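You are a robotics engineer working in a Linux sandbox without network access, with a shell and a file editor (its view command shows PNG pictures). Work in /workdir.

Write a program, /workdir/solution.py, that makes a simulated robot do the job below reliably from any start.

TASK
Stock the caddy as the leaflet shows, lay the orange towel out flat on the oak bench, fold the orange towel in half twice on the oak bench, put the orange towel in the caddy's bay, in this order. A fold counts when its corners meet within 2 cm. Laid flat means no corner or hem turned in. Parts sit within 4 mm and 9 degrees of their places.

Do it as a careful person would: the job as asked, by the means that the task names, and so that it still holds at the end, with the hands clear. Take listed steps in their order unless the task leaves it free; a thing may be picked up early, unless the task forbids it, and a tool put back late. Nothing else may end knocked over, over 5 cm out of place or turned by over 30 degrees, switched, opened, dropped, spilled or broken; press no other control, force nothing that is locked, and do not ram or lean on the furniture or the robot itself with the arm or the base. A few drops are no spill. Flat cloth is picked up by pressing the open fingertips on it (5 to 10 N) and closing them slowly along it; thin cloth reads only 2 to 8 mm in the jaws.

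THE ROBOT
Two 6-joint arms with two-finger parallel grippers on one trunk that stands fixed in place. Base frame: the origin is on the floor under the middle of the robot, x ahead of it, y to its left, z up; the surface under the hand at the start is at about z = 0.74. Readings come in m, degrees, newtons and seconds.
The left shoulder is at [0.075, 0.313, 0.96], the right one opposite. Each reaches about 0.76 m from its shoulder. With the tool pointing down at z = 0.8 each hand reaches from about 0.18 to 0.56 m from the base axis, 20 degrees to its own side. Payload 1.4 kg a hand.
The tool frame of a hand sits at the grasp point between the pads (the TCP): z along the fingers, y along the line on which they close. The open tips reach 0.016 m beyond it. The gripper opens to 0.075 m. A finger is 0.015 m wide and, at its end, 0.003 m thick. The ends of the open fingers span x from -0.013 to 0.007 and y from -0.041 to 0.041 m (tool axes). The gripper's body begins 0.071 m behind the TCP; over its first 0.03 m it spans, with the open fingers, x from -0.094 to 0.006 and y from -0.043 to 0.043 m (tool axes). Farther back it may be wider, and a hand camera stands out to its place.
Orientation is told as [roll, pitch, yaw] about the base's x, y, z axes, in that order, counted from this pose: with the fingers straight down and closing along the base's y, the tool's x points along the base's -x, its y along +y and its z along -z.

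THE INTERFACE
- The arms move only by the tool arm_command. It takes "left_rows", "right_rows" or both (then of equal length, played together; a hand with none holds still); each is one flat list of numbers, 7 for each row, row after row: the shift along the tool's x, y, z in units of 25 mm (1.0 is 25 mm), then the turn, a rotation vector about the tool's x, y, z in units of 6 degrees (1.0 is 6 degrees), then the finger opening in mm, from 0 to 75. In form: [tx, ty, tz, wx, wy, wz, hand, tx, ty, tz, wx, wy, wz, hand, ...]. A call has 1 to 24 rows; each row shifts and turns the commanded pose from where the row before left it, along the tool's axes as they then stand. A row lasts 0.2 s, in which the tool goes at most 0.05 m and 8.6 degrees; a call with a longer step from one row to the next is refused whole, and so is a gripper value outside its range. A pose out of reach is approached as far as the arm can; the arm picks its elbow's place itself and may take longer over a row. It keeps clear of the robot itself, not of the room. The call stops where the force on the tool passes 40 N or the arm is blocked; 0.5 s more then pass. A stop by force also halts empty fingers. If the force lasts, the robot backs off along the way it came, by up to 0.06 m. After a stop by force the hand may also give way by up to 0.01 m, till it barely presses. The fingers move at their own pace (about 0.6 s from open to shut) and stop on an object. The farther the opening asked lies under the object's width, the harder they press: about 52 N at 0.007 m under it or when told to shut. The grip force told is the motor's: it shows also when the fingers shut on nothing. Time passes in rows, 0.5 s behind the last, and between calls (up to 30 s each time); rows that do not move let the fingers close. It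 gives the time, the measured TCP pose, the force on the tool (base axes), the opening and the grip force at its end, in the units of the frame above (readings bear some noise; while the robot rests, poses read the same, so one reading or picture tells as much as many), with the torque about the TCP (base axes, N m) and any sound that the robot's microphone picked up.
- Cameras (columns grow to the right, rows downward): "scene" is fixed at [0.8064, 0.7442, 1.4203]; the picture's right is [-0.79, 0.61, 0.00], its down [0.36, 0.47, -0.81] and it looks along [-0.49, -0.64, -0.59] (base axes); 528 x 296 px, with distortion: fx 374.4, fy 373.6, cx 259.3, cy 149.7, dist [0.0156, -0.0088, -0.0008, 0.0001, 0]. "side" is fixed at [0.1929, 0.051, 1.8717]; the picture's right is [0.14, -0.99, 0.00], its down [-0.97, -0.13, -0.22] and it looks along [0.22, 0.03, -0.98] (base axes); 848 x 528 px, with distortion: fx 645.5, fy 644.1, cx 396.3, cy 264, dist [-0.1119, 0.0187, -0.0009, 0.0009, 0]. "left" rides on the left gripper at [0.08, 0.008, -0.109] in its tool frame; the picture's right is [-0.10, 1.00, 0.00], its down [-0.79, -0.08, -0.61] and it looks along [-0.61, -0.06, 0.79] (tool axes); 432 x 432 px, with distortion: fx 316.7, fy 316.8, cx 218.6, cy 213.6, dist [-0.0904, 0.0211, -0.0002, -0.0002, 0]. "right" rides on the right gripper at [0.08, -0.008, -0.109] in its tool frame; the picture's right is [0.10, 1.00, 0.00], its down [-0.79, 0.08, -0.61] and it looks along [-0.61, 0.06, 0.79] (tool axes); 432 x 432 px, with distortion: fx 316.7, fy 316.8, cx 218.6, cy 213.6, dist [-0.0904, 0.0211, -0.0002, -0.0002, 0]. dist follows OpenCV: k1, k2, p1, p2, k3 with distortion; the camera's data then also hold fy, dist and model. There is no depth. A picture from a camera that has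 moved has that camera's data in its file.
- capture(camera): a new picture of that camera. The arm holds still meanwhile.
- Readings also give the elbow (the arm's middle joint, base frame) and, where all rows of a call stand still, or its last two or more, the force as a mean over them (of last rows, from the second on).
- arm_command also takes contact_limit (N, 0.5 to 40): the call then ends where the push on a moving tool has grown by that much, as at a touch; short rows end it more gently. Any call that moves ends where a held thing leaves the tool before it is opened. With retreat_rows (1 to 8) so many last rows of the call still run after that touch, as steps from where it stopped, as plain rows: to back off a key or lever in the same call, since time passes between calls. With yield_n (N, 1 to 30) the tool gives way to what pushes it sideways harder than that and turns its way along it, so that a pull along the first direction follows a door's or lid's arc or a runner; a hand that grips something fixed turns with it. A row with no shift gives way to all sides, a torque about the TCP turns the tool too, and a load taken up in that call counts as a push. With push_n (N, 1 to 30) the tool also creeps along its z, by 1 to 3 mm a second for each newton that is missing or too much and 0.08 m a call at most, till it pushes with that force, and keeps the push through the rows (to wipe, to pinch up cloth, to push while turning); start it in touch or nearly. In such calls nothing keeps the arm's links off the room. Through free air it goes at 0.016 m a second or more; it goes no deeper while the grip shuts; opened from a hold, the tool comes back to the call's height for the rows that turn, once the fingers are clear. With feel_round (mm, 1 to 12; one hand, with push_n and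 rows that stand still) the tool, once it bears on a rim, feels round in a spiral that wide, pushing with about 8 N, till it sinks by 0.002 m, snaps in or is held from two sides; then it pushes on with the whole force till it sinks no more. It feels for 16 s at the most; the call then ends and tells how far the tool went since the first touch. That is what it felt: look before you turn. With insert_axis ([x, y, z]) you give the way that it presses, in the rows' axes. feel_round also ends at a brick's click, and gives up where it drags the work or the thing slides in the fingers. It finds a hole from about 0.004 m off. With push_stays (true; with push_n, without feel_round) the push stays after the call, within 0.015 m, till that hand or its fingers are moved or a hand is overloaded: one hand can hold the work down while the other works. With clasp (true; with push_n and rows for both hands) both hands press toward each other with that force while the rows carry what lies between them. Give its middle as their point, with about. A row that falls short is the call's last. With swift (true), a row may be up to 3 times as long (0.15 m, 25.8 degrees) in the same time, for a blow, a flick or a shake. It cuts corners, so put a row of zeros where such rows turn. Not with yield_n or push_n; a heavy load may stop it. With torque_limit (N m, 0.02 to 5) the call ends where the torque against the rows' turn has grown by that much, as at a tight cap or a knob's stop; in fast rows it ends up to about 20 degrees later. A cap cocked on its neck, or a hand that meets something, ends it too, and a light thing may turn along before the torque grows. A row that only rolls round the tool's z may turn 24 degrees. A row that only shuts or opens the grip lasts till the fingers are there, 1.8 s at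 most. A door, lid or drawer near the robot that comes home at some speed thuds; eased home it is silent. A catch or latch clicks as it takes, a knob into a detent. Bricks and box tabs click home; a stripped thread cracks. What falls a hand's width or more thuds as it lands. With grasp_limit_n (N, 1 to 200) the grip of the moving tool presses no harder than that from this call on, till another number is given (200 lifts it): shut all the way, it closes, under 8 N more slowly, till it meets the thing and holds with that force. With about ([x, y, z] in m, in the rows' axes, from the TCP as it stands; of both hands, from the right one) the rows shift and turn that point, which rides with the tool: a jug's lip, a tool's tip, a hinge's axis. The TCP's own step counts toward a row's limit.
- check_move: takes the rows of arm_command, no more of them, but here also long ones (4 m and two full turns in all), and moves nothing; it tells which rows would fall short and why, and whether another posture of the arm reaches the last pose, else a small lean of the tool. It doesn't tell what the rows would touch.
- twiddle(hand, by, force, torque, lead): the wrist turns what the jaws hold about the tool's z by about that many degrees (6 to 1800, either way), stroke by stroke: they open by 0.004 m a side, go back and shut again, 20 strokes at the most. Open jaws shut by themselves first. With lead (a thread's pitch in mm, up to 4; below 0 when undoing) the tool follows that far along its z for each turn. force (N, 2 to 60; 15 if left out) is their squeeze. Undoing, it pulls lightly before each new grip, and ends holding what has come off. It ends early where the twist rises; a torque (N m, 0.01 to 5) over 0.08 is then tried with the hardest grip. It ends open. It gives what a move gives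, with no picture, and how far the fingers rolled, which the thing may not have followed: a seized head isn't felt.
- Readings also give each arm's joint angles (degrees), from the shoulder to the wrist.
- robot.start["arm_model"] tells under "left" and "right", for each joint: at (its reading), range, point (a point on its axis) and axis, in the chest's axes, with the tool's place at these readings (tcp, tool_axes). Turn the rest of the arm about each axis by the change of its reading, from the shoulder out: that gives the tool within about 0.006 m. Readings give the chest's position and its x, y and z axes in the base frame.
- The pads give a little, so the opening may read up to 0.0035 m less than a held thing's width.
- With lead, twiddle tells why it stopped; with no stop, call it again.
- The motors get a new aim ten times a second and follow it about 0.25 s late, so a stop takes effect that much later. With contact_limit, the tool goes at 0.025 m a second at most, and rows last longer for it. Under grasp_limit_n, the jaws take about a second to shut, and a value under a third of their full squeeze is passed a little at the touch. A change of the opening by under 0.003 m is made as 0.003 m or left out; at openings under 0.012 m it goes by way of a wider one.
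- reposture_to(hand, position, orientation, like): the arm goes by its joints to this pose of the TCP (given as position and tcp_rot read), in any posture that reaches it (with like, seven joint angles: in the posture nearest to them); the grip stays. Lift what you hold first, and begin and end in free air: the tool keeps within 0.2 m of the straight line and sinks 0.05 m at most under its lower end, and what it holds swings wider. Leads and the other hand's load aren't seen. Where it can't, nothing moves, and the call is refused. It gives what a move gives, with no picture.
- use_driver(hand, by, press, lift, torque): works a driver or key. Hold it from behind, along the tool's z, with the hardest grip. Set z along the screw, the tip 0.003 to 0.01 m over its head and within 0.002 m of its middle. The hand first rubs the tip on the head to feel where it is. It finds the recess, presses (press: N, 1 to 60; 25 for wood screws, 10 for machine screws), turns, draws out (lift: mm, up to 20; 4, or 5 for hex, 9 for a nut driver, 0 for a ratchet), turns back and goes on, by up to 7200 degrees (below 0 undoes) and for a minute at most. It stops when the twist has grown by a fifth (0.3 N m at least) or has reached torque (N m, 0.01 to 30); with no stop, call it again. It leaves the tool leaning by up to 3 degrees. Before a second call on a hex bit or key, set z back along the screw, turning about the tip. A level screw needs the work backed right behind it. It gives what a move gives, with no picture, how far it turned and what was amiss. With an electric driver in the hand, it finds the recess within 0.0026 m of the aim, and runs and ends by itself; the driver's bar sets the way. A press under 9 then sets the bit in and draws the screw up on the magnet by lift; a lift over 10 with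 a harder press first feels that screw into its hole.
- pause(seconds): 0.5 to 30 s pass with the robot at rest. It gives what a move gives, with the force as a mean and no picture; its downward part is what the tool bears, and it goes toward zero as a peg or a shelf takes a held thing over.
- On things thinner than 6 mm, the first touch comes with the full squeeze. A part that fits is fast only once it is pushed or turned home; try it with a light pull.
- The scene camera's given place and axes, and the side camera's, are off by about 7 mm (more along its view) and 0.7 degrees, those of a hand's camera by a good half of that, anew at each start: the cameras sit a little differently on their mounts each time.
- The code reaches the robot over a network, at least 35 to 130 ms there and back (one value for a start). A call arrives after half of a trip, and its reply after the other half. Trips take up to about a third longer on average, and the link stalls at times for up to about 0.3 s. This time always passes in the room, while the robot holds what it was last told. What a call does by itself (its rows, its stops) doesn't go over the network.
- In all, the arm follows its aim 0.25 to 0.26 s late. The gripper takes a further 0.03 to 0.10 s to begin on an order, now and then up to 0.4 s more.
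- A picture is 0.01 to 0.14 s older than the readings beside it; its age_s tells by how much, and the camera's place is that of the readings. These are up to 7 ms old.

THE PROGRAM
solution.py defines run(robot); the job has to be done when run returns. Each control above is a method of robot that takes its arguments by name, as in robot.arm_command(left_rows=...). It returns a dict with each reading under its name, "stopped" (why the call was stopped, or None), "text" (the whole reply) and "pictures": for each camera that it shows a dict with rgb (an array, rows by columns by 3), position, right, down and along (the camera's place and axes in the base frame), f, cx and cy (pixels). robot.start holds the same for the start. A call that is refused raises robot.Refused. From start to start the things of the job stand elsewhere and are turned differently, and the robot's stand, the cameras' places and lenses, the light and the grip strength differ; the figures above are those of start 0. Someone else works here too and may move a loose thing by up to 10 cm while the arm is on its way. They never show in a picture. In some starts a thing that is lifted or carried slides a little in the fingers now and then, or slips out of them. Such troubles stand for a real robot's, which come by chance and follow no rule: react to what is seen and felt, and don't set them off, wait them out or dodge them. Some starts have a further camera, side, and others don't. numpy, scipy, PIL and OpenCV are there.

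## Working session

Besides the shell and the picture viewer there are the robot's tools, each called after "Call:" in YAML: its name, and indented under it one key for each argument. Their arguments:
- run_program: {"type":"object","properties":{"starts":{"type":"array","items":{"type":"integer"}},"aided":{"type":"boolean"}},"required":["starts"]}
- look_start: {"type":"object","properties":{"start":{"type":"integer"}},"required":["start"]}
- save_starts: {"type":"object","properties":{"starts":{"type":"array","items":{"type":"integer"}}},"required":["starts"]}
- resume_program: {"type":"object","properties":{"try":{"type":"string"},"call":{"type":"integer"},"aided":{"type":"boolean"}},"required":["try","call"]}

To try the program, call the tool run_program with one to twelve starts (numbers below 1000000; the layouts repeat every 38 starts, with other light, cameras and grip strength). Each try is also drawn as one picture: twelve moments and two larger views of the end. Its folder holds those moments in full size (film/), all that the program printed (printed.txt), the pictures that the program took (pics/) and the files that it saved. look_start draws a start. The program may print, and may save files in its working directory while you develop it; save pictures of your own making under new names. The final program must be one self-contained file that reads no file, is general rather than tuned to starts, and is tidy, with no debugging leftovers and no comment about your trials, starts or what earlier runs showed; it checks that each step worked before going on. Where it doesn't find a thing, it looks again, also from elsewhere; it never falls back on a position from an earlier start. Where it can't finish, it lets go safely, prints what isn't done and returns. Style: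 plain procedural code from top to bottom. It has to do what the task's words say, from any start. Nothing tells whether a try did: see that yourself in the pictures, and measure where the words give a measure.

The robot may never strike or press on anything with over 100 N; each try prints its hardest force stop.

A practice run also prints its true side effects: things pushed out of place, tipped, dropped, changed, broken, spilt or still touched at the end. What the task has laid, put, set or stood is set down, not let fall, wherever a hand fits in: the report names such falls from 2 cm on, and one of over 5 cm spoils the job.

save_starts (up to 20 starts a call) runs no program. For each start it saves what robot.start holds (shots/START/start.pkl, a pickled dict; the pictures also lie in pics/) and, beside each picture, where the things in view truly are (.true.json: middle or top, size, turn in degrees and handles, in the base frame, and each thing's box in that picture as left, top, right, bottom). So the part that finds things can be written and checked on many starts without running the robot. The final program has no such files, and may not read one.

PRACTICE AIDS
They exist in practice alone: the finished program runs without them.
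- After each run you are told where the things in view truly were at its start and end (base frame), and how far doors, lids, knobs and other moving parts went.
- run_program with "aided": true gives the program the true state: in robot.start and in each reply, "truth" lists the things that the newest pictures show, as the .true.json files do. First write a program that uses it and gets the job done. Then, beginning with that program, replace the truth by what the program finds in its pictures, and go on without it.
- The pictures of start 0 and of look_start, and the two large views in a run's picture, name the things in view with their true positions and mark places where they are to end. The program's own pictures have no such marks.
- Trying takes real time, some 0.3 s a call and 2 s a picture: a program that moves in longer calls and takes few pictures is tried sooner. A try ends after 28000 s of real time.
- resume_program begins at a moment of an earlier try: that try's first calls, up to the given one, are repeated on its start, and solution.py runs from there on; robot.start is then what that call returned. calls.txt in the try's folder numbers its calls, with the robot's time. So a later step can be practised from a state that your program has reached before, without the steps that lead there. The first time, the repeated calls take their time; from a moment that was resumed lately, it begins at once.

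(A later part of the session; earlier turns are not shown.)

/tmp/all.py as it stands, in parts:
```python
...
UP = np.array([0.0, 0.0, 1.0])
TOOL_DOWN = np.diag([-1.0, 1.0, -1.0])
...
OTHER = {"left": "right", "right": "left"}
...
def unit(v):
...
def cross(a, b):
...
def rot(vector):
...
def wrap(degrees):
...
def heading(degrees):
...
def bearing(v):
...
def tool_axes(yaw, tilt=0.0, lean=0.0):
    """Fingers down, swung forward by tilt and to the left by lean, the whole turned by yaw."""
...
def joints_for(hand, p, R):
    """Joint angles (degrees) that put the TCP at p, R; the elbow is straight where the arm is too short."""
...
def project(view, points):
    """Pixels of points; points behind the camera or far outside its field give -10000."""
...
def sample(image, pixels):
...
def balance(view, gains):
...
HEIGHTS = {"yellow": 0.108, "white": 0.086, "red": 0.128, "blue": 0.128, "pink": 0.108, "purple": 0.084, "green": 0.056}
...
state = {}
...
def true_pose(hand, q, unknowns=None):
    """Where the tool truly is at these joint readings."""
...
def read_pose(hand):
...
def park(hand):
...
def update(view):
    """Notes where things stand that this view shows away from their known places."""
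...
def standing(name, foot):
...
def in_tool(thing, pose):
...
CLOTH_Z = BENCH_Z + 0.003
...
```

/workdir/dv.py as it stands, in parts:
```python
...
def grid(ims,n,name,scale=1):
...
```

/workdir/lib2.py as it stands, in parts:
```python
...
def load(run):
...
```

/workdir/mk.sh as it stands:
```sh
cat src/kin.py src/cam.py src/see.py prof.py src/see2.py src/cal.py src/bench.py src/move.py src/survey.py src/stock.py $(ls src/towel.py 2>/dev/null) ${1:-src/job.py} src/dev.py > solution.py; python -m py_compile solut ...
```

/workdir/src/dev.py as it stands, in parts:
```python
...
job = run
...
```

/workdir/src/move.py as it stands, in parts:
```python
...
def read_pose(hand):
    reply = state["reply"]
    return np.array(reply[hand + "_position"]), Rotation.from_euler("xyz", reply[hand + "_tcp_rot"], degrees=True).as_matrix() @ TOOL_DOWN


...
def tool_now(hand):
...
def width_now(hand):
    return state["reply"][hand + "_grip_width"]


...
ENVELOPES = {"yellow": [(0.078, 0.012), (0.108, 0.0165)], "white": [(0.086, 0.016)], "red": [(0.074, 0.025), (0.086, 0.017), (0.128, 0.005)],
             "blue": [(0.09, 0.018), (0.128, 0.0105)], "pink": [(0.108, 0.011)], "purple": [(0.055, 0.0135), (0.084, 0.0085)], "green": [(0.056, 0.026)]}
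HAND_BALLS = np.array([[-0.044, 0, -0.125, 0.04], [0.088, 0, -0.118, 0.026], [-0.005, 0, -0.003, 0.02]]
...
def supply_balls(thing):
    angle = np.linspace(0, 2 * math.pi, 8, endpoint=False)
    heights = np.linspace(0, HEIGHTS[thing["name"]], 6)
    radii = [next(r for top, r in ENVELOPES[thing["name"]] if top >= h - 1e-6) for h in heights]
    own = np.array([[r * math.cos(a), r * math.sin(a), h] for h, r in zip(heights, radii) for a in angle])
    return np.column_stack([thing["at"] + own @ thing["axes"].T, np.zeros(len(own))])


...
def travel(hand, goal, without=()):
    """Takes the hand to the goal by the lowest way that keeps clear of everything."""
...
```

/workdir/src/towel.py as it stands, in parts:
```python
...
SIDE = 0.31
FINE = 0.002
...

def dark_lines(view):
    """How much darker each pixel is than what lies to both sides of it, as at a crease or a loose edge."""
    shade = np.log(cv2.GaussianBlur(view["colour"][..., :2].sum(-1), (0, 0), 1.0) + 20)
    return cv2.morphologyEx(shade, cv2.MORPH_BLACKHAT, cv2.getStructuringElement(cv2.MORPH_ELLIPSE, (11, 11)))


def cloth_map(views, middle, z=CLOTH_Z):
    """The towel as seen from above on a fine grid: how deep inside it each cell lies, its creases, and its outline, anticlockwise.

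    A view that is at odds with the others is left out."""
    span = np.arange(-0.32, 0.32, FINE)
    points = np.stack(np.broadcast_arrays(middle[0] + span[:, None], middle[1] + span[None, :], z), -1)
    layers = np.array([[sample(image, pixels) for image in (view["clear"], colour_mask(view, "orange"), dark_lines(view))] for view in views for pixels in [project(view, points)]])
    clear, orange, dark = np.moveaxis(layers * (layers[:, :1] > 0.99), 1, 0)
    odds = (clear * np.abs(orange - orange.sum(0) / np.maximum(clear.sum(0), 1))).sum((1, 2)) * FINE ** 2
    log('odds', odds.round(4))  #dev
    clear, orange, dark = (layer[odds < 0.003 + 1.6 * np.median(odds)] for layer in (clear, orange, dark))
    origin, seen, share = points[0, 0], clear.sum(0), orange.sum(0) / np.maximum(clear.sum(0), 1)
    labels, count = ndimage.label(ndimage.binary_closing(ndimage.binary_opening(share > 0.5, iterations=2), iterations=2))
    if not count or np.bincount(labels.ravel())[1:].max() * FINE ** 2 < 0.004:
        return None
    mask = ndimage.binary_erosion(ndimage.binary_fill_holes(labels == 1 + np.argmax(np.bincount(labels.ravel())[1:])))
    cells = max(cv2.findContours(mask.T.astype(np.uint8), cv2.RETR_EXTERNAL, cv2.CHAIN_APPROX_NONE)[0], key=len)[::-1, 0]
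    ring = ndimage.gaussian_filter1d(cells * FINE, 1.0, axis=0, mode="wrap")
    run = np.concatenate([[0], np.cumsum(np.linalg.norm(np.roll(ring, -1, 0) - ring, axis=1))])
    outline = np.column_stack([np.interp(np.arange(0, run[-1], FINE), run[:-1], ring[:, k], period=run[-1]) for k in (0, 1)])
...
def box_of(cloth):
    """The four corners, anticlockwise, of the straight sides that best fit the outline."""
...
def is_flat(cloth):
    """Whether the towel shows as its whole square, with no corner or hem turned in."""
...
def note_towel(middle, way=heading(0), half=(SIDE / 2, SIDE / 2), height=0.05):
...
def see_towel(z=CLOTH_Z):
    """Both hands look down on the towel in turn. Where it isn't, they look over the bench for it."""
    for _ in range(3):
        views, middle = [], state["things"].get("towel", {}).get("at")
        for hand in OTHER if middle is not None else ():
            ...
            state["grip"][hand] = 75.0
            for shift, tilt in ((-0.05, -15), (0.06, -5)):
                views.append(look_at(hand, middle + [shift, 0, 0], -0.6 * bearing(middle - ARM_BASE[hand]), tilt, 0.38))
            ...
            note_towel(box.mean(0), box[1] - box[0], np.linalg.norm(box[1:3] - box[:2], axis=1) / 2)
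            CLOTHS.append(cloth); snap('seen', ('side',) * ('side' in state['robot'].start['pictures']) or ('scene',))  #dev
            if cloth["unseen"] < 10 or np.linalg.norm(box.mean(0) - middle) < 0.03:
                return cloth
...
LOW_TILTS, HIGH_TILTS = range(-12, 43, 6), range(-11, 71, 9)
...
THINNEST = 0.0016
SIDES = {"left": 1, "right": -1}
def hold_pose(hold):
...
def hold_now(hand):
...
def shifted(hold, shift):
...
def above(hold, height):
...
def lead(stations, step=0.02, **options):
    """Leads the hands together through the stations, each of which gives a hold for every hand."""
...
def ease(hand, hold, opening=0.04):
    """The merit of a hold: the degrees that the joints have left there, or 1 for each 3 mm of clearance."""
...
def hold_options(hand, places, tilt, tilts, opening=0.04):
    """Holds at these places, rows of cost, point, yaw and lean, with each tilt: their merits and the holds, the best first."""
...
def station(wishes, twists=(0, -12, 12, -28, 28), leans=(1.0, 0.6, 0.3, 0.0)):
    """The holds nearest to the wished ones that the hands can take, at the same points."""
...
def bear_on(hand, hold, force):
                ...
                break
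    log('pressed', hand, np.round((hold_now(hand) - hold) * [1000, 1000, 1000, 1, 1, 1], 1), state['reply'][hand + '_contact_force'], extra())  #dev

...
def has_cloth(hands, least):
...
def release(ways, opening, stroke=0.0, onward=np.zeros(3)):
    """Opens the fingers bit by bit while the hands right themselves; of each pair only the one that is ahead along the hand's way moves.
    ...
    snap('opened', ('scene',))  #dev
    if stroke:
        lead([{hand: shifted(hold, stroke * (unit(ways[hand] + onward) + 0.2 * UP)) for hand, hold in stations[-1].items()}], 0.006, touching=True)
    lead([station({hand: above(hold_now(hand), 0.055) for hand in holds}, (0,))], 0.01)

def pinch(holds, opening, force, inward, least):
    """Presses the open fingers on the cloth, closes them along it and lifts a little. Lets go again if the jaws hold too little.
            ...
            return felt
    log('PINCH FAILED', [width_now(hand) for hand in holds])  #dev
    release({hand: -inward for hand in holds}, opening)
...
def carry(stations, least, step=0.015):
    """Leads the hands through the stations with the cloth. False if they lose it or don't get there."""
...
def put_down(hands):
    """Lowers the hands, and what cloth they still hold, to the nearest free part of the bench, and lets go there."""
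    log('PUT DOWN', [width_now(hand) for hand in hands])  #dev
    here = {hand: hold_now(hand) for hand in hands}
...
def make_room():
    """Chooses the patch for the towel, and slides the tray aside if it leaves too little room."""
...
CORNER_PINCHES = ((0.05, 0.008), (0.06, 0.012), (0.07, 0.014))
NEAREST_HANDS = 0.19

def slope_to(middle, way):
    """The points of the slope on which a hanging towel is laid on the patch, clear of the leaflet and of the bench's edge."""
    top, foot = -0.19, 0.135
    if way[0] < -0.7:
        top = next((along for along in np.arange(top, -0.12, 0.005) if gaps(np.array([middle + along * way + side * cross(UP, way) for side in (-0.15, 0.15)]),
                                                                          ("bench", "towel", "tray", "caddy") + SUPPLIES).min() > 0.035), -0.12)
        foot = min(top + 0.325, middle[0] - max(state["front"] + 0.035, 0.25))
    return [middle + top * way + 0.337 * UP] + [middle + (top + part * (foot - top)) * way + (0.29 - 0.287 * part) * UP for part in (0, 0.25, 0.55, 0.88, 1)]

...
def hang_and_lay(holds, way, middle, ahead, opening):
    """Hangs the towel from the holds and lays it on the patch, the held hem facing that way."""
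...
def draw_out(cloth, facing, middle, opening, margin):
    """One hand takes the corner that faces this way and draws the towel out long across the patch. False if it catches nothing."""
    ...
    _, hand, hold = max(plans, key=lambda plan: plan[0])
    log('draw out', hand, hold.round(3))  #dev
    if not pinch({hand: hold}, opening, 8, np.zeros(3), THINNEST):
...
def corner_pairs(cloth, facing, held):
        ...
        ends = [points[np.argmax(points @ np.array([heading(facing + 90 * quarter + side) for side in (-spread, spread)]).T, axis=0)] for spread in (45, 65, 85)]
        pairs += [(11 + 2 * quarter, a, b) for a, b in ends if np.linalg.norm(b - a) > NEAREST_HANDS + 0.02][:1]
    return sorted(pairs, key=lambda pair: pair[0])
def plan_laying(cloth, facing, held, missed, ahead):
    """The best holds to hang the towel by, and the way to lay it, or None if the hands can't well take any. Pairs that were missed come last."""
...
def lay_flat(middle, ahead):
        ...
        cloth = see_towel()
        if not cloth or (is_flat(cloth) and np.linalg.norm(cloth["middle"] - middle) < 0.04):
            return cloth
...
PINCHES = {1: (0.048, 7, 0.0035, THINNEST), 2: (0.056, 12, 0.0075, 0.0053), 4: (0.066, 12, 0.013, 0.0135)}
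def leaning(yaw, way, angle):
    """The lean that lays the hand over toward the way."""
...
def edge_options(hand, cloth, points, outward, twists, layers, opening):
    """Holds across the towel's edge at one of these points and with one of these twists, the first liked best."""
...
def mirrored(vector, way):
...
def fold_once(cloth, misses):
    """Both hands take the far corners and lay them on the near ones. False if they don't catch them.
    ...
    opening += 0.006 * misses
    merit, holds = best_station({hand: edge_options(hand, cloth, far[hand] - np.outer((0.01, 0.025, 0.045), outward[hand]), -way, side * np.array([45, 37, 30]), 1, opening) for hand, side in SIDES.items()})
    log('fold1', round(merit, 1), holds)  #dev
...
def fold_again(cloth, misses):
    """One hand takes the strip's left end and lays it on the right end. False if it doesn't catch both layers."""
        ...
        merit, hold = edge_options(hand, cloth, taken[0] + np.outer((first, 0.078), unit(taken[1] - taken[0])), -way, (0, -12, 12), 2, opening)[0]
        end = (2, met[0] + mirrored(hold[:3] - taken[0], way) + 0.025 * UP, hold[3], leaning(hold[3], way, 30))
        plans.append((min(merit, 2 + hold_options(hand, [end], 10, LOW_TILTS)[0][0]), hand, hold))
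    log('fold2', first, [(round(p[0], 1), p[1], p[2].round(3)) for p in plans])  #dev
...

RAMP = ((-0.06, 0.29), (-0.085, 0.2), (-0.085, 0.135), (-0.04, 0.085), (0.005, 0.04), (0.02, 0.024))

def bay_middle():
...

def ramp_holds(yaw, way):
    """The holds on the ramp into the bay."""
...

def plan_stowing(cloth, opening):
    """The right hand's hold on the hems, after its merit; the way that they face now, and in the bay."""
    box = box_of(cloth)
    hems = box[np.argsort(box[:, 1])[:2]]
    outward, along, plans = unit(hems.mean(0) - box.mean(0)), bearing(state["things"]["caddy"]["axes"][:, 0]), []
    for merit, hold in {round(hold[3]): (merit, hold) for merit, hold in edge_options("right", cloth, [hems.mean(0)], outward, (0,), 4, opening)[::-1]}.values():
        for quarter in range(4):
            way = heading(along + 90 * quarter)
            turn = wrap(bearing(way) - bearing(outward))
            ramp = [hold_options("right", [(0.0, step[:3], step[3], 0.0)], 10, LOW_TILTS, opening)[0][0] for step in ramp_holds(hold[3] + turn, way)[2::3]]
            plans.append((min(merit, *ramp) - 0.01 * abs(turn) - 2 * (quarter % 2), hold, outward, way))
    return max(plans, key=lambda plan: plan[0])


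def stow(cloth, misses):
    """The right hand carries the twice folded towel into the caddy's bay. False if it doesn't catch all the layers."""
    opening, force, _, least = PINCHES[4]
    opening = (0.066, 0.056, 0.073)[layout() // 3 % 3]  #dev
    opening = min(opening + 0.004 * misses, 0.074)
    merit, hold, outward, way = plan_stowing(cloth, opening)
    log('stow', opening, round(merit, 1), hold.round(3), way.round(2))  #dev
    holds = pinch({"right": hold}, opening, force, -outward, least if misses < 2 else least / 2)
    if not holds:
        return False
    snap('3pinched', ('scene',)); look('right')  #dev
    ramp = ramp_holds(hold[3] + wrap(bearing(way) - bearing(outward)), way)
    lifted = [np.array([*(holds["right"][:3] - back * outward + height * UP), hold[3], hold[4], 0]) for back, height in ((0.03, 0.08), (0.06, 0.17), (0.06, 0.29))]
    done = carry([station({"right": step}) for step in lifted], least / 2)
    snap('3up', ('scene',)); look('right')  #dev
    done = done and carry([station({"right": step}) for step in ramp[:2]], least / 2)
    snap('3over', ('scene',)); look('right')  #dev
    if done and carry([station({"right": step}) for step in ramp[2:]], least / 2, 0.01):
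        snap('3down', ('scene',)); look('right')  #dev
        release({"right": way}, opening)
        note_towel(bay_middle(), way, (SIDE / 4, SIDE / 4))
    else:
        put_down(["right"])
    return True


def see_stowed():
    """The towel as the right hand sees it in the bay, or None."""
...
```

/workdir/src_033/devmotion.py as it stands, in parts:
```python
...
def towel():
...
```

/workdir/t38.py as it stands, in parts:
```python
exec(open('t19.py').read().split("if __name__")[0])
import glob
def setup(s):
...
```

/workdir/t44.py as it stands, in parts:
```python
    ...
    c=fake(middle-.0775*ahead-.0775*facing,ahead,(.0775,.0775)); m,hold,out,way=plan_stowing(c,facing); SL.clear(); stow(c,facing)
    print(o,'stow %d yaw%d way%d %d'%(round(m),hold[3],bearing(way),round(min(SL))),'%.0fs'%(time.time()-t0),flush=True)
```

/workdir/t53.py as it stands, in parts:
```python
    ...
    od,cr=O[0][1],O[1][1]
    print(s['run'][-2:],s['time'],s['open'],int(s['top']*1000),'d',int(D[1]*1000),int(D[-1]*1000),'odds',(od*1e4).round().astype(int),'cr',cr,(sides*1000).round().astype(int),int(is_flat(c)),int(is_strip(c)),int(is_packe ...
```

```bash
cd /workdir; export OMP_NUM_THREADS=1; cat > t54.py <<'E'
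from lib2 import *
import sys
sets=pickle.load(open(f'/tmp/sets{sys.argv[1]}.pkl','rb'))
ims=[]
for key in sys.argv[2:]:
    r,t=key.split(':'); s=next(s for s in sets if s['run'].endswith('start'+r) and s['time']==int(t))
    m=s['corners'].mean(0); span=np.arange(-0.22,0.22,0.001); P=np.stack(np.broadcast_arrays(m[0]-span[:,None],m[1]-span[None,:],CLOTH_Z),-1)
    for v in s['views']:
        balance(v,s['gains'][v['hand']]); px=project(v,P)
        im=np.clip(sample(v['colour'],px)*(0.4+0.6*(sample(v['clear'],px)>0.99))[...,None],0,255).astype(np.uint8).copy()
        for c in s['corners']: cv2.circle(im,(int((m[1]-c[1]+.22)*1000),int((m[0]-c[0]+.22)*1000)),3,(0,0,255),-1)
        ims.append(im)
grid(ims,4,'a',0.75)
E
python t54.py 033 43:1184 40:779
```

```text
(no output)
```

View /workdir/v/a.png

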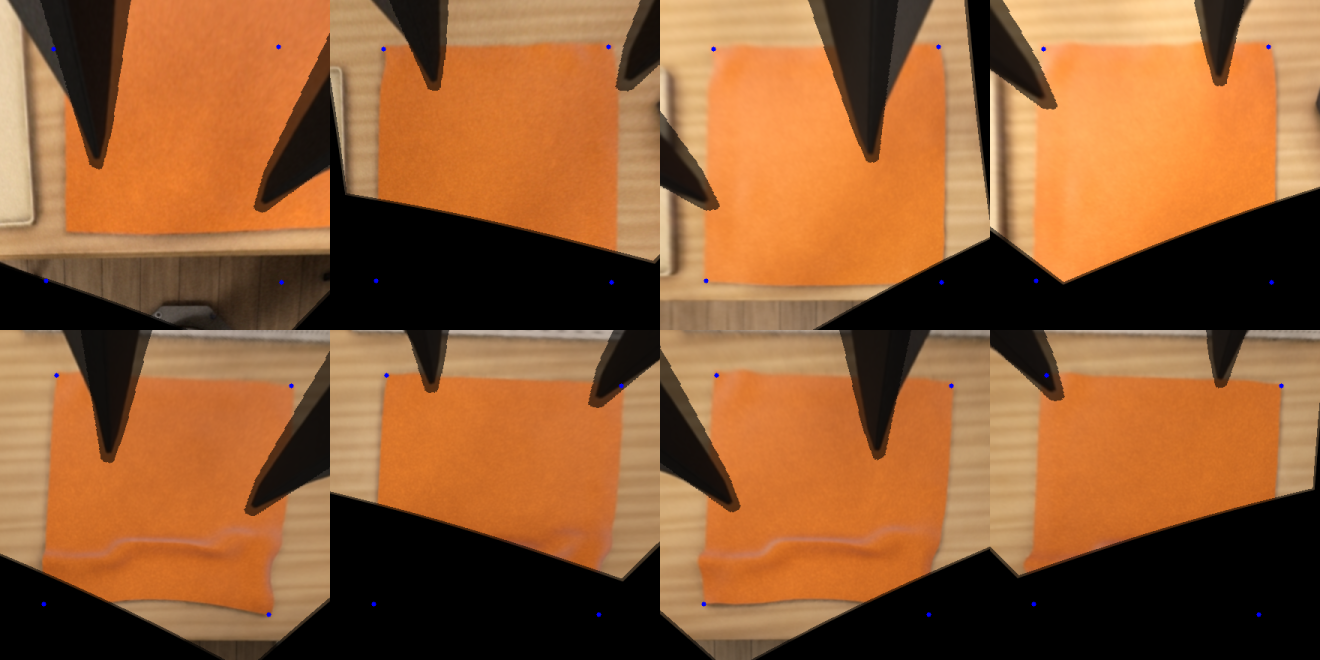

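```bash
cd /workdir; export OMP_NUM_THREADS=1; python - <<'E'
s=open('src/towel.py').read()
s=s.replace('''    for _ in range(3):
        views, middle = [], state["things"].get("towel", {}).get("at")''','''    for attempt in range(3):
        views, middle = [], state["things"].get("towel", {}).get("at")''')
s=s.replace('((-0.05, -15), (0.06, -5))','((-0.08, -15), (0.05, -5))')
s=s.replace('if cloth["unseen"] < 10 or np.linalg.norm(box.mean(0) - middle) < 0.03:','if cloth["unseen"] < 10 or (attempt and np.linalg.norm(box.mean(0) - middle) < 0.03):')
s=s.replace('''(is_flat(cloth) and np.linalg.norm(cloth["middle"] - middle) < 0.04):''','''(is_flat(cloth) and cloth["area"] > (0.965 - 0.004 * count) * SIDE ** 2 and np.linalg.norm(cloth["middle"] - middle) < 0.04):''')
s=s.replace("CLOTHS.append(cloth);","CLOTHS.append(cloth); log('cloth', round(cloth['area'] / SIDE ** 2, 3), cloth['unseen'], cloth['middle'].round(3));")
open('src/towel.py','w').write(s)
E
sed -i "s/'%.1fs'%t)/round(c['area']\/SIDE**2,3),c['unseen'])/" t53.py; python t53.py 033 | awk '$3>0.88' | cut -d' ' -f1-4,14-
cat > t55.py <<'E'
exec(open('t38.py').read().split('\nif __name__')[0])
exec(open('src/job.py').read())
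import pickle
SL=[];OUT=[]
def snap(*a): pass
def mark(n): pass
def extra(): return ''
def keep(*a): pass
def log(*a):
    if a[0]=='station': SL.append(a[1])
    if a[0] in('fold1',): OUT.append(' f1 %d'%round(a[1]))
    if a[0]=='fold2': OUT.append(' f2 '+'/'.join('%d'%round(p[0]) for p in a[2]))
    if a[0]=='stow': OUT.append(' stow %d yaw%d way%d'%(round(a[2]),a[3][3],bearing(a[4])))
    if a[0]=='travel' and a[3]<-0.004: OUT.append(' TR%s%d'%(a[1],a[3]*1000))
    if a[0] in('PUT DOWN','PINCH FAILED','draw out'): OUT.append(' '+a[0])
def fake(middle,ahead,half):
    span=np.arange(-0.32,0.32,FINE); P=np.stack(np.broadcast_arrays(middle[0]+span[:,None],middle[1]+span[None,:],CLOTH_Z),-1)
    m=((np.abs((P-middle)@ahead)<half[0]+.002)&(np.abs((P-middle)@cross(UP,ahead))<half[1]+.002)).astype(np.float32)
    g=globals(); old={k:g[k] for k in('project','sample','colour_mask','dark_lines')}
    g.update(project=lambda *a:0,sample=lambda im,p:im,colour_mask=lambda *a:m,dark_lines=lambda v:m*0)
    c=cloth_map([{'clear':m*0+1}],middle); g.update(old); return c
class Robot:
    def __init__(s):
        s.pose={h:(np.array([.29,SIDES[h]*.39,.97]),tool_axes(0)) for h in OTHER}; s.w={h:.075 for h in OTHER}; s.t=0; s.shut=.004; s.calls=0
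    def reply(s):
        r={'stopped':None,'time':s.t,'text':''}
        for h,(p,R) in s.pose.items():
            p=p+max(0,.7415-true_pose(h,joints_for(h,p,R))[0][2]+.016)*UP
            r.update({h+'_position':p,h+'_tcp_rot':Rotation.from_matrix(R@TOOL_DOWN.T).as_euler('xyz',degrees=True),h+'_grip_width':s.w[h],h+'_contact_force':[0,0,0]})
        return r
    def arm_command(s,grasp_limit_n=None,**k):
        assert len({len(v) for v in k.values()})==1
        for name,rows in k.items():
            h=name[:-5]; rows=np.reshape(rows,(-1,7)); assert len(rows)<=24 and np.isfinite(rows).all()
            for r in rows:
                assert np.linalg.norm(r[:3])<=2 and np.linalg.norm(r[3:6])*6<=8.6 and 0<=r[6]<=75,r
                p,R=s.pose[h]; s.pose[h]=p+R@r[:3]*.025,R@rot(np.radians(r[3:6]*6)); s.w[h]=max(s.shut,r[6]/1000)
        s.t+=len(rows)*.2+.7; s.calls+=1; return s.reply()
LAG=LAG*0
look=lambda h:None
edge_shift=lambda *a:0
see_tray=lambda:True
def slide_tray(g): state['things']['tray']['at']=g
def layout(): return S
def part(name):
    for h in OTHER: park(h)
    OUT.append('%s/%d'%(name,round(min(SL))) if SL else name); SL.clear()
for S in map(int,sys.argv[1:]):
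    setup(S); t0=time.time(); del state['things']['towel']; OUT.clear()
    R=state['robot']=Robot(); state.update(reply=R.reply(),loose={h:np.zeros(6) for h in OTHER},way={h:np.zeros(6) for h in OTHER},held={h:None for h in OTHER},grip={h:75. for h in OTHER}); state['aim']={h:read_pose(h) for h in OTHER}
    middle,ahead=make_room()
    OUT.append('%2d f%.2f (%.3f %5.2f %3d)'%(S,state['front'],*middle[:2],bearing(ahead)))
    c=fake(middle,ahead,(.155,.155)); note_towel(middle,ahead)
    for held in (None,ahead):
        holds,way=plan_laying(c,15,held,[],ahead); hang_and_lay(pinch(holds,.05,8,np.zeros(3),THINNEST),way,middle,ahead,.05); part(' lay%d'%bearing(way))
    OUT.append(' %d'%(1000*(slope_to(middle,-ahead)[0]-slope_to(middle,-ahead)[-1])[0]))
    fold_once(c,0); part('')
    c=fake(middle-.0775*ahead,ahead,(.0775,.155)); R.shut=.008; fold_again(c,0); part('')
    c=fake(middle-.0775*ahead-.0775*cross(UP,ahead),ahead,(.0775,.0775)); R.shut=.016; stow(c,0); part('')
    if S%4==0:
        draw_out(c,45,middle,.05,.008); part(''); put_down(['left','right'])
    print(''.join(OUT),'%.0fs'%(time.time()-t0),flush=True)
E
(timeout 550 python t55.py 0 35 6 2>&1 | tail -12) & (timeout 550 python t55.py 37 12 2 2>&1 | tail -12); wait
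```

```text
40 706 0.93 768 [0, 0, 0, 0, 0] [324 274 281 341] 0 0 0 0.964 0
40 779 0.95 760 12] cr [10, 10, 10, 10, 10] [305 296 319 298] 1 0 0 0.974 0
40 876 0.99 752 14] cr [0, 0, 0, 0, 0] [315 315 302 317] 1 0 0 1.024 0
40 942 0.98 748 [0, 0, 0, 0, 0] [315 313 310 308] 1 0 0 1.02 0
40 1593 1.0 750 [0, 0, 0, 0, 0] [314 314 305 316] 1 0 0 1.026 0
40 1666 0.99 751  7] cr [0, 0, 0, 0, 0] [309 316 312 311] 1 0 0 1.023 0
40 1740 0.99 752  8] cr [0, 0, 0, 0, 0] [312 316 310 310] 1 0 0 1.025 0
43 1026 0.9 765 cr [154, 144, 133, 120, 89] [289 301 319 283] 0 0 0 0.929 0
43 1113 1.0 749 [0, 0, 0, 0, 0] [319 317 305 314] 1 0 0 1.033 0
43 1184 0.99 749 [0, 0, 0, 0, 0] [331 295 281 324] 0 0 0 1.011 68
43 1201 0.99 749 [0, 0, 0, 0, 0] [316 316 309 312] 1 0 0 1.029 0
48 838 0.96 762 8] cr [55, 26, 5, 0, 0] [317 319 291 314] 0 0 0 1.013 0
48 935 0.93 763 8] cr [0, 0, 0, 0, 0] [297 298 319 304] 1 0 0 0.981 0
48 998 0.96 761 7] cr [0, 0, 0, 0, 0] [300 303 316 308] 1 0 0 0.991 0
48 1194 0.98 751 10] cr [0, 0, 0, 0, 0] [301 319 317 302] 1 0 0 1.006 0
50 996 0.97 758 [0, 0, 0, 0, 0] [304 316 310 310] 0 0 0 1.009 0
50 1057 0.98 757 [0, 0, 0, 0, 0] [304 315 311 311] 0 0 0 1.011 0
50 1121 0.97 758 [0, 0, 0, 0, 0] [303 317 312 309] 0 0 0 1.01 0
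50 1211 0.9 761 cr [158, 155, 149, 142, 126] [287 297 318 293] 0 0 0 0.939 0
50 1375 0.99 750 cr [0, 0, 0, 0, 0] [318 321 308 311] 1 0 0 1.041 0
37 f0.32 (0.490 -0.00   0) lay0/6 lay-180/4 324 f1 3/6 f2 -93/5/6 stow 3 yaw0 way-73/1 22s
12 f0.27 (0.441 -0.00   0) lay0/-10 lay-180/2 324 f1 4/6 f2 -93/4/6 stow 1 yaw0 way-90/6 draw out/4 PUT DOWN 21s
 2 f0.22 (0.425 -0.00   0) lay0/6 lay-180/4 312 f1 2/6 f2 -93/5/6 stow 6 yaw0 way-79/5 12s
 0 f0.22 (0.427  0.08   6) lay6/2 lay-174/-6 323 f1 1/4 f2 -34/-14/5 stow -1 yaw6 way-9/2 draw out/5 PUT DOWN 33s
35 f0.27 (0.466  0.19 -12) lay-12/-5 lay168/3 317 f1 -9 TRr-6/1 f2 3/-93/6 stow 5 yaw-12 way175/-19 23s
 6 f0.17 (0.390  0.16   0) lay0/-21 lay-180/5 270 f1 -1/4 f2 6/-93/5 stow 6 yaw0 way-114/5 19s
```

```bash
cd /workdir; export OMP_NUM_THREADS=1; python - <<'E'
s=open('src/towel.py').read()
s=s.replace('(0.965 - 0.004 * count)','(1.008 - 0.003 * count)')
s=s.replace('''        end = (2, met[0] + mirrored(hold[:3] - taken[0], way) + 0.025 * UP, hold[3], leaning(hold[3], way, 30))
        plans.append((min(merit, 2 + hold_options(hand, [end], 10, LOW_TILTS)[0][0]), hand, hold))''','''        ends = [(0.06 * (30 - lean), met[0] + mirrored(hold[:3] - taken[0], way) + 0.025 * UP, hold[3], leaning(hold[3], way, lean)) for lean in (30, 15, 0)]
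        plans.append((min(merit, hold_options(hand, ends, 10, LOW_TILTS)[0][0]), hand, hold))''')
open('src/towel.py','w').write(s)
s=open('t55.py').read()
s=s.replace("    if a[0]=='station': SL.append(a[1])","    if a[0]=='station':\n        SL.append(a[1])\n        if a[1]<-2 and os.environ.get('V'): print('   ',OUT[-1],*a[1:])\n    if a[0]=='fold1' and a[1]<0 and os.environ.get('V'): print('   ',a)")
open('t55.py','w').write(s)
E
(V=1 timeout 550 python t55.py 0 35 2>&1 | tail -22) & (V=1 timeout 550 python t55.py 6 12 2>&1 | tail -12); wait
```

```text
     lay6/2 -6.3 {'l': [0.25, 0.261, 0.805, 1.498, -11.0, 0.0], 'r': [0.304, -0.123, 0.805, 37.498, 43.0, -0.002]}
     f2 4/4 -13.8 {'l': [0.345, -0.106, 0.825, 6.192, 16.0, -0.003]}
 0 f0.22 (0.427  0.08   6) lay6/2 lay-174/-6 323 f1 1/4 f2 4/4/-14 stow -1 yaw6 way-9/2 draw out/5 PUT DOWN 22s
    35 f0.27 (0.466  0.19 -12) -5.3 {'l': [0.647, 0.339, 0.804, -25.275, 34.0, 0.003], 'r': [0.577, -0.028, 0.805, -0.673, 34.0, -0.003]}
    ('fold1', -9.2, {'left': array([  0.63339315,   0.28754283,   0.74175   , -56.98812781,  42.        ,  -4.17781726]), 'right': array([ 0.58688863,  0.06311989,  0.74175   , 33.01187219, 36.        ,  4.17781726])})
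     stow 5 yaw-12 way175 -19.1 {'r': [0.511, -0.26, 1.036, -66.0, 61.0, 0.0]}
35 f0.27 (0.466  0.19 -12) lay-12/-5 lay168/3 317 f1 -9 TRr-6/1 f2 5/-93/6 stow 5 yaw-12 way175/-19 16s
     6 f0.17 (0.390  0.16   0) -18.2 {'l': [0.2, 0.286, 1.08, -41.336, 34.0, 0.0], 'r': [0.2, 0.026, 1.08, 7.664, 52.0, 0.0]}
     6 f0.17 (0.390  0.16   0) -21.1 {'l': [0.2, 0.301, 1.08, -13.336, 16.0, 0.0], 'r': [0.2, 0.011, 1.08, 7.664, 52.0, 0.0]}
     6 f0.17 (0.390  0.16   0) -4.4 {'l': [0.2, 0.311, 1.033, -41.336, 25.0, 0.0], 'r': [0.2, 0.001, 1.033, 7.664, 25.0, 0.0]}
    ('fold1', -0.9, {'left': array([  0.53402941,   0.28802944,   0.74175   , -45.        ,  30.        ,  -4.17781726]), 'right': array([ 0.53021536,  0.03611325,  0.74175   , 60.        , 42.        ,  4.17781726])})
 6 f0.17 (0.390  0.16   0) lay0/-21 lay-180/5 270 f1 -1/4 f2 6/-93/5 stow 6 yaw0 way-114/5 25s
    12 f0.27 (0.441 -0.00   0) -10.2 {'l': [0.597, 0.184, 0.805, -12.742, 25.0, 0.003], 'r': [0.597, -0.192, 0.805, 12.061, 25.0, -0.003]}
12 f0.27 (0.441 -0.00   0) lay0/-10 lay-180/2 324 f1 4/6 f2 4/5/6 stow 1 yaw0 way-90/6 draw out/4 PUT DOWN 15s
```

```bash
cd /workdir; for s in 40 43 48 50; do grep -E " (span|pair|closed) |TOWEL (taut|seen)|FAILED" runs/033_start$s/log.txt | awk '/ span /{sp=$4" "$5" w"$6" "$7} /TOWEL taut/{print $1,"span",sp; } /TOWEL seen/{print "     seen",$(NF-1),$NF} /FAILED/{print $1,"FAILED",$5,$6}' | tr '\n' ' ' | sed 's/  */ /g' | fold -w 200; echo; done
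```

```text
 seen 0.39 0.8 672 span 0.184 0.1703 w0.0039 0.0032 seen 0.93 0.768 748 span 0.261 0.2476 w0.0045 0.0047 seen 0.95 0.76 844 span 0.252 0.2317 w0.0036 0.0039 seen 0.99 0.752 912 FAILED [0.0, 0.0032] se
en 0.98 0.748 seen 0.51 0.769 seen 0.33 0.789 seen 0.33 0.789 1145 FAILED [0.0, 0.0043] seen 0.33 0.79 1220 FAILED [0.0, 0.0047] seen 0.34 0.785 1305 span 0.089 0.0743 w0.0072 0.0124 seen 0.26 0.811 1
394 span 0.295 0.2828 w0.0042 0.0044 seen 0.44 0.793 1478 span 0.285 0.2734 w0.0026 0.0041 seen 0.64 0.765 1560 span 0.255 0.2374 w0.0039 0.0031 seen 1.0 0.75 1639 FAILED [0.0046, 0.0] seen 0.99 0.751
 1709 FAILED [0.0033, 0.0] seen 0.99 0.752 seen 0.51 0.765 seen 0.33 0.786 
 seen 0.38 0.795 742 FAILED [0.0038, 0.0] seen 0.49 0.787 836 span 0.179 0.1652 w0.0042 0.0042 seen 0.81 0.773 915 FAILED [0.0, 0.0] seen 0.83 0.773 993 span 0.228 0.2117 w0.0046 0.0046 seen 0.9 0.765
 1079 span 0.258 0.2263 w0.0042 0.0035 seen 1.0 0.749 1158 FAILED [0.0, 0.0] seen 0.99 0.749 seen 0.99 0.749 seen 0.53 0.765 seen 0.27 0.782 
 seen 0.38 0.795 710 FAILED [0.0039, 0.0] seen 0.41 0.789 802 span 0.205 0.1935 w0.0047 0.0043 seen 0.96 0.762 902 span 0.262 0.2466 w0.0039 0.0051 seen 0.93 0.763 972 FAILED [0.0398, 0.0402] seen 0.9
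6 0.761 seen 0.5 0.761 seen 0.5 0.761 1161 span 0.258 0.2403 w0.0039 0.0035 seen 0.98 0.751 seen 0.51 0.756 1307 FAILED [0.0] seen 0.52 0.756 seen 0.28 0.779 
 seen 0.44 0.796 768 FAILED [0.0, 0.0032] seen 0.45 0.794 859 span 0.184 0.1681 w0.0038 0.0066 seen 0.79 0.777 965 span 0.261 0.2438 w0.0028 0.0046 seen 0.97 0.758 1030 FAILED [0.0399, 0.0399] seen 0.
98 0.757 1094 FAILED [0.0546, 0.0549] seen 0.97 0.758 1180 span 0.22 0.2072 w0.0042 0.0035 seen 0.9 0.761 1263 span 0.253 0.2395 w0.0035 0.0028 seen 0.86 0.776 1341 span 0.264 0.2468 w0.0035 0.0038 se
en 0.99 0.75 seen 0.51 0.761 seen 0.27 0.777 
```

```bash
cd /workdir; export OMP_NUM_THREADS=1; python - <<'E'
s=open('src/move.py').read()
s=s.replace('''"green": [(0.056, 0.026)]}''','''"green": [(0.056, 0.026)],
             "towel": [(0.15, 0.085)]}''')
s=s.replace('heights = np.linspace(0, HEIGHTS[thing["name"]], 6)','heights = np.linspace(0, ENVELOPES[thing["name"]][-1][0], 6)')
open('src/move.py','w').write(s)
s=open('src/towel.py').read()
def between(a,b): return s[s.index(a):s.index(b)]
s=s.replace('''    if stroke:
        lead([{hand: shifted(hold, stroke * (unit(ways[hand] + onward) + 0.2 * UP)) for hand, hold in stations[-1].items()}], 0.006, touching=True)
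    lead([station({hand: above(hold_now(hand), 0.055) for hand in holds}, (0,))], 0.01)''','''    stroked = {hand: shifted(hold, stroke * (unit(ways[hand] + onward) + 0.2 * UP)) for hand, hold in stations[-1].items()}
    if stroke:
        lead([stroked], 0.006, touching=True)
    lead([{hand: above(hold, 0.025) for hand, hold in stroked.items()}, station({hand: above(hold, 0.06) for hand, hold in stations[-1].items()}, (0,))], 0.012)''')
s=s.replace('NEAREST_HANDS = 0.19','LEAST_SPAN = 0.2').replace('NEAREST_HANDS + 0.02','LEAST_SPAN')
s=s.replace('''    top, foot = -0.19, 0.135
    if way[0] < -0.7:''','''    top, foot = -0.19, 0.135
    if way[0] > 0.7:
        top = max(top, 0.235 - middle[0])
    if way[0] < -0.7:''')
s=s.replace('(0.29 - 0.287 * part)','(0.29 - 0.285 * part)')
s=s.replace('side * np.array([45, 37, 30])','side * np.array([45, 37, 55, 30])')
s=s.replace('RAMP = ((-0.06, 0.29), (-0.085, 0.2), (-0.085, 0.135), (-0.04, 0.085), (0.005, 0.04), (0.02, 0.024))','RAMP = ((-0.08, 0.18), (-0.085, 0.135), (-0.04, 0.085), (0.005, 0.04), (0.02, 0.024))')
s=s.replace(between('def ramp_holds(','def see_stowed('),'''def plan_stowing(cloth, opening):
    """The right hand's way with the folded towel, after its merit: the holds from its hems up, those on the ramp, and the way that the hems face now and then."""
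    box = box_of(cloth)
    hems = box[np.argsort(box[:, 1])[:2]]
    outward, along, plans = unit(hems.mean(0) - box.mean(0)), bearing(state["things"]["caddy"]["axes"][:, 0]), []
    for merit, hold in edge_options("right", cloth, [hems.mean(0)], outward, (0,), 4, opening)[:12]:
        lifted = [shifted(hold, height * UP - back * outward) * [1, 1, 1, 1, 1, 0] for back, height in ((0.03, 0.08), (0.05, 0.17))]
        merit = min(merit, 2 * ease("right", lifted[-1]) + 4)
        for quarter, more in ((quarter, more) for quarter in range(4) for more in (0, -12, 12)):
            way = heading(along + 90 * quarter)
            turn = wrap(bearing(way) - bearing(outward))
            ramp = [np.array([*(bay_middle() + ahead * way + height * UP), hold[3] + turn, hold[4] + more, 0]) for ahead, height in RAMP]
            least = min(ease("right", ramp[0]), ease("right", ramp[-1], opening))
            plans.append((merit + min(least, 4 * least) - 0.01 * abs(turn) - 2 * (quarter % 2) - 0.15 * abs(more), [hold] + lifted, ramp, outward, way))
    return max(plans, key=lambda plan: plan[0])


def stow(cloth, misses):
    """The right hand carries the twice folded towel into the caddy's bay. False if it doesn't catch all the layers."""
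    opening, force, _, least = PINCHES[4]
    opening = (0.066, 0.056, 0.073)[layout() // 3 % 3]  #dev
    opening = min(opening + 0.004 * misses, 0.074)
    merit, (hold, *lifted), ramp, outward, way = plan_stowing(cloth, opening)
    log('stow', opening, round(merit, 1), hold.round(3), way.round(2), ramp[0].round(3))  #dev
    if not pinch({"right": hold}, opening, force, -outward, least if misses < 2 else least / 2):
        return False
    snap('3pinched', ('scene',)); look('right')  #dev
    if carry([{"right": step} for step in lifted], least / 2):
        snap('3up', ('scene',)); look('right')  #dev
        state["held"]["right"] = in_tool(standing("towel", hold_now("right")[:3] - ENVELOPES["towel"][0][0] * UP), tool_now("right"))
        travel("right", hold_pose(ramp[0]), ("towel",))
        state["held"]["right"] = None
        snap('3over', ('scene',)); look('right')  #dev
    if has_cloth(["right"], least / 2) and carry([{"right": step} for step in ramp], least / 2, 0.01):
        snap('3down', ('scene',)); look('right')  #dev
        release({"right": way}, opening)
        note_towel(bay_middle(), way, (SIDE / 4, SIDE / 4))
    else:
        put_down(["right"])
    return True


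''')
open('src/towel.py','w').write(s)
s=open('t55.py').read()
s=s.replace("' stow %d yaw%d way%d'%(round(a[2]),a[3][3],bearing(a[4]))","' stow %d yaw%d t%d/%d way%d'%(round(a[2]),a[3][3],a[3][4],a[5][4],bearing(a[4]))")
s=s.replace("    if a[0]=='travel' and a[3]<-0.004:","    if a[0]=='travel' and state['held']['right']: OUT.append(' lift%d'%(a[2]*100))\n    if a[0]=='travel' and a[3]<-0.004:")
open('t55.py','w').write(s)
E
grep -n "^HEIGHTS" src/*.py prof.py; (timeout 570 python t55.py $(seq 0 2 37) 2>&1 > /tmp/o1 ) & (timeout 570 python t55.py $(seq 1 2 37) 2>&1 >/tmp/o2); wait; cat /tmp/o1 /tmp/o2 | sort -n
```

```text
src/see2.py:2:HEIGHTS = {"yellow": 0.108, "white": 0.086, "red": 0.128, "blue": 0.128, "pink": 0.108, "purple": 0.084, "green": 0.056}
 0 f0.22 (0.427  0.08   6) lay6/2 lay-174/0 323 f1 3/5 f2 4/4/3 stow 4 yaw6 t6/6 way-9 lift24 TRr-23/6 draw out/5 PUT DOWN 34s
 1 f0.17 (0.397 -0.02   0) lay0/6 lay-180/4 282 f1 1/6 f2 4/5/5 stow 10 yaw0 t12/12 way-92 lift3/6 19s
 2 f0.22 (0.425 -0.00   0) lay0/5 lay-180/4 312 f1 2/6 f2 4/5/6 stow 12 yaw0 t12/12 way-79 lift3/6 18s
 3 f0.17 (0.397  0.04   0) lay0/4 lay-180/4 276 f1 1/6 f2 4/2/4 stow 7 yaw0 t12/12 way-170 lift3/6 21s
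 4 f0.32 (0.499  0.12  -6) lay-6/6 lay174/3 323 f1 2/4 f2 6/-93/6 stow 11 yaw-6 t18/18 way-26 lift9/6 draw out/5 PUT DOWN 30s
 5 f0.27 (0.434  0.12   0) lay0/2 lay-180/4 321 f1 3/5 f2 6/-93/5 stow 10 yaw0 t12/12 way-68 lift24 TRr-9/6 19s
 6 f0.17 (0.390  0.16   0) lay0/-9 lay-180/5 270 f1 -1/4 f2 6/-93/5 stow 9 yaw0 t12/12 way-24 lift24 TRr-15/6 23s
 7 f0.22 (0.425 -0.00   0) lay0/6 lay-180/4 325 f1 6/4 f2 4/4/0 stow 4 yaw0 t24/24 way-26 lift24 TRr-9/6 17s
 8 f0.17 (0.425 -0.03   0) lay0/5 lay-180/5 325 f1 5/6 f2 3/3/6 stow 12 yaw0 t12/12 way-95 lift3/6 draw out/4 PUT DOWN 22s
 9 f0.32 (0.490 -0.00   0) lay0/6 lay-180/4 324 f1 3/6 f2 3/5/6 stow 9 yaw0 t24/24 way-91 lift15/5 21s
10 f0.32 (0.490  0.01   0) lay0/6 lay-180/4 324 f1 2/5 f2 4/5/6 stow 10 yaw0 t12/12 way-88 lift24 TRr-5/6 13s
11 f0.17 (0.390  0.08   0) lay0/0 lay-180/4 294 f1 2/4 f2 4/-11/4 stow 8 yaw0 t-6/-6 way175 lift24 TRr-32/6 16s
12 f0.27 (0.441 -0.00   0) lay0/2 lay-180/2 324 f1 4/6 f2 4/5/6 stow 7 yaw0 t12/12 way-90 lift3/6 draw out/4 PUT DOWN 19s
13 f0.17 (0.390  0.07   0) lay0/3 lay-180/1 274 f1 2/5 f2 2/-5/4 stow -11 yaw0 t18/30 way-105 lift24/6 15s
14 f0.22 (0.425  0.07   0) lay0/3 lay-180/5 324 f1 4/5 f2 5/2/4 stow 10 yaw0 t36/36 way-19 lift24 TRr-36/6 19s
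15 f0.22 (0.425  0.03   0) lay0/5 lay-180/0 324 f1 5/4 f2 4/5/6 stow 10 yaw0 t0/0 way-106 lift3/6 17s
16 f0.22 (0.425 -0.01   0) lay0/6 lay-180/5 325 f1 6/6 f2 4/4/6 stow 12 yaw0 t12/12 way-103 lift3/6 draw out/4 PUT DOWN 15s
17 f0.27 (0.441  0.07   0) lay0/3 lay-180/5 317 f1 4/5 f2 5/0/5 stow 11 yaw0 t0/0 way5 lift24 TRr-14/6 16s
18 f0.27 (0.441  0.03   0) TRr-5 lay0/3 lay-180/5 324 f1 3/5 f2 4/5/6 stow 10 yaw0 t12/12 way-76 lift24 TRr-8/6 13s
19 f0.22 (0.425 -0.03   0) lay0/5 lay-180/4 324 f1 6/5 f2 3/3/0 stow 10 yaw0 t18/18 way-105 lift3/6 11s
20 f0.32 (0.499  0.09  -6) lay-6/5 lay174/4 323 f1 -1/3 f2 5/-93/5 stow 9 yaw-6 t12/12 way-13 lift24 TRr-22/6 draw out/5 PUT DOWN 22s
21 f0.22 (0.425  0.01   0) TRr-6 lay0/1 lay-180/5 325 f1 3/6 f2 4/5/6 stow 12 yaw0 t12/12 way-81 lift3/6 15s
22 f0.27 (0.448  0.13   0) lay0/2 lay-180/4 325 f1 2/4 f2 5/-93/5 stow 11 yaw0 t12/12 way-1 lift24 TRr-23/6 16s
23 f0.22 (0.425 -0.00   0) lay0/6 lay-180/5 324 f1 6/5 f2 4/5/6 stow 8 yaw0 t30/30 way-102 lift15/4 13s
24 f0.22 (0.406  0.08   6) lay6/3 lay-174/4 323 f1 3/5 f2 4/-1/3 stow 7 yaw6 t0/0 way-1 lift24 TRr-28/6 draw out/5 PUT DOWN 21s
25 f0.22 (0.425 -0.00   0) lay0/6 lay-180/2 325 f1 4/5 f2 4/4/0 stow 8 yaw0 t6/6 way175 lift24 TRr-29/6 14s
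26 f0.22 (0.425 -0.06   0) lay0/2 lay-180/4 308 f1 3/6 f2 -1/3/6 stow 12 yaw0 t12/12 way-88 lift3/6 17s
27 f0.27 (0.441 -0.00   0) lay0/-2 TRr-8 lay-180/0 324 f1 5/4 f2 3/4/5 stow 2 yaw0 t12/12 way-90 lift3/6 19s
28 f0.17 (0.425 -0.00   0) lay0/6 lay-180/5 324 f1 6/6 f2 4/5/6 stow 10 yaw0 t36/36 way-167 lift3/6 draw out/4 PUT DOWN 24s
29 f0.22 (0.425 -0.04   0) lay0/4 TRr-6 lay-180/-3 324 f1 6/4 f2 1/2/4 stow 4 yaw0 t0/12 way-92 lift6/6 13s
30 f0.17 (0.404 -0.08   0) lay0/2 lay-180/1 294 f1 0/4 f2 -1/2/5 stow -5 yaw0 t-12/-12 way-19 lift24 TRr-33/-17 21s
31 f0.17 (0.425  0.02   0) lay0/6 lay-180/3 325 f1 4/5 f2 4/3/3 stow 11 yaw0 t6/6 way-9 lift24 TRr-29/6 13s
32 f0.27 (0.441  0.04   0) lay0/5 lay-180/4 324 f1 5/6 f2 4/4/4 stow 8 yaw0 t6/6 way-103 lift3/6 draw out/4 PUT DOWN 15s
33 f0.27 (0.441  0.04   0) lay0/4 lay-180/5 324 f1 3/5 f2 4/4/4 stow 11 yaw0 t12/12 way-9 lift24 TRr-12/6 20s
34 f0.27 (0.455  0.12   0) lay0/3 lay-180/4 324 f1 3/4 f2 5/-93/5 stow 11 yaw0 t12/12 way-12 lift24 TRr-17/6 17s
35 f0.27 (0.466  0.19 -12) lay-12/2 lay168/3 317 f1 -1/1 f2 5/-93/6 stow -1 yaw-12 t42/42 way-4 lift24 TRr-27/6 26s
36 f0.22 (0.425 -0.06   0) lay0/4 lay-180/5 324 f1 6/5 f2 1/-97/-8 stow 12 yaw0 t12/12 way-87 lift3/6 draw out/4 PUT DOWN 13s
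37 f0.32 (0.490 -0.00   0) lay0/6 lay-180/4 324 f1 3/6 f2 4/5/6 stow 9 yaw0 t24/24 way-73 lift15/0 21s
```

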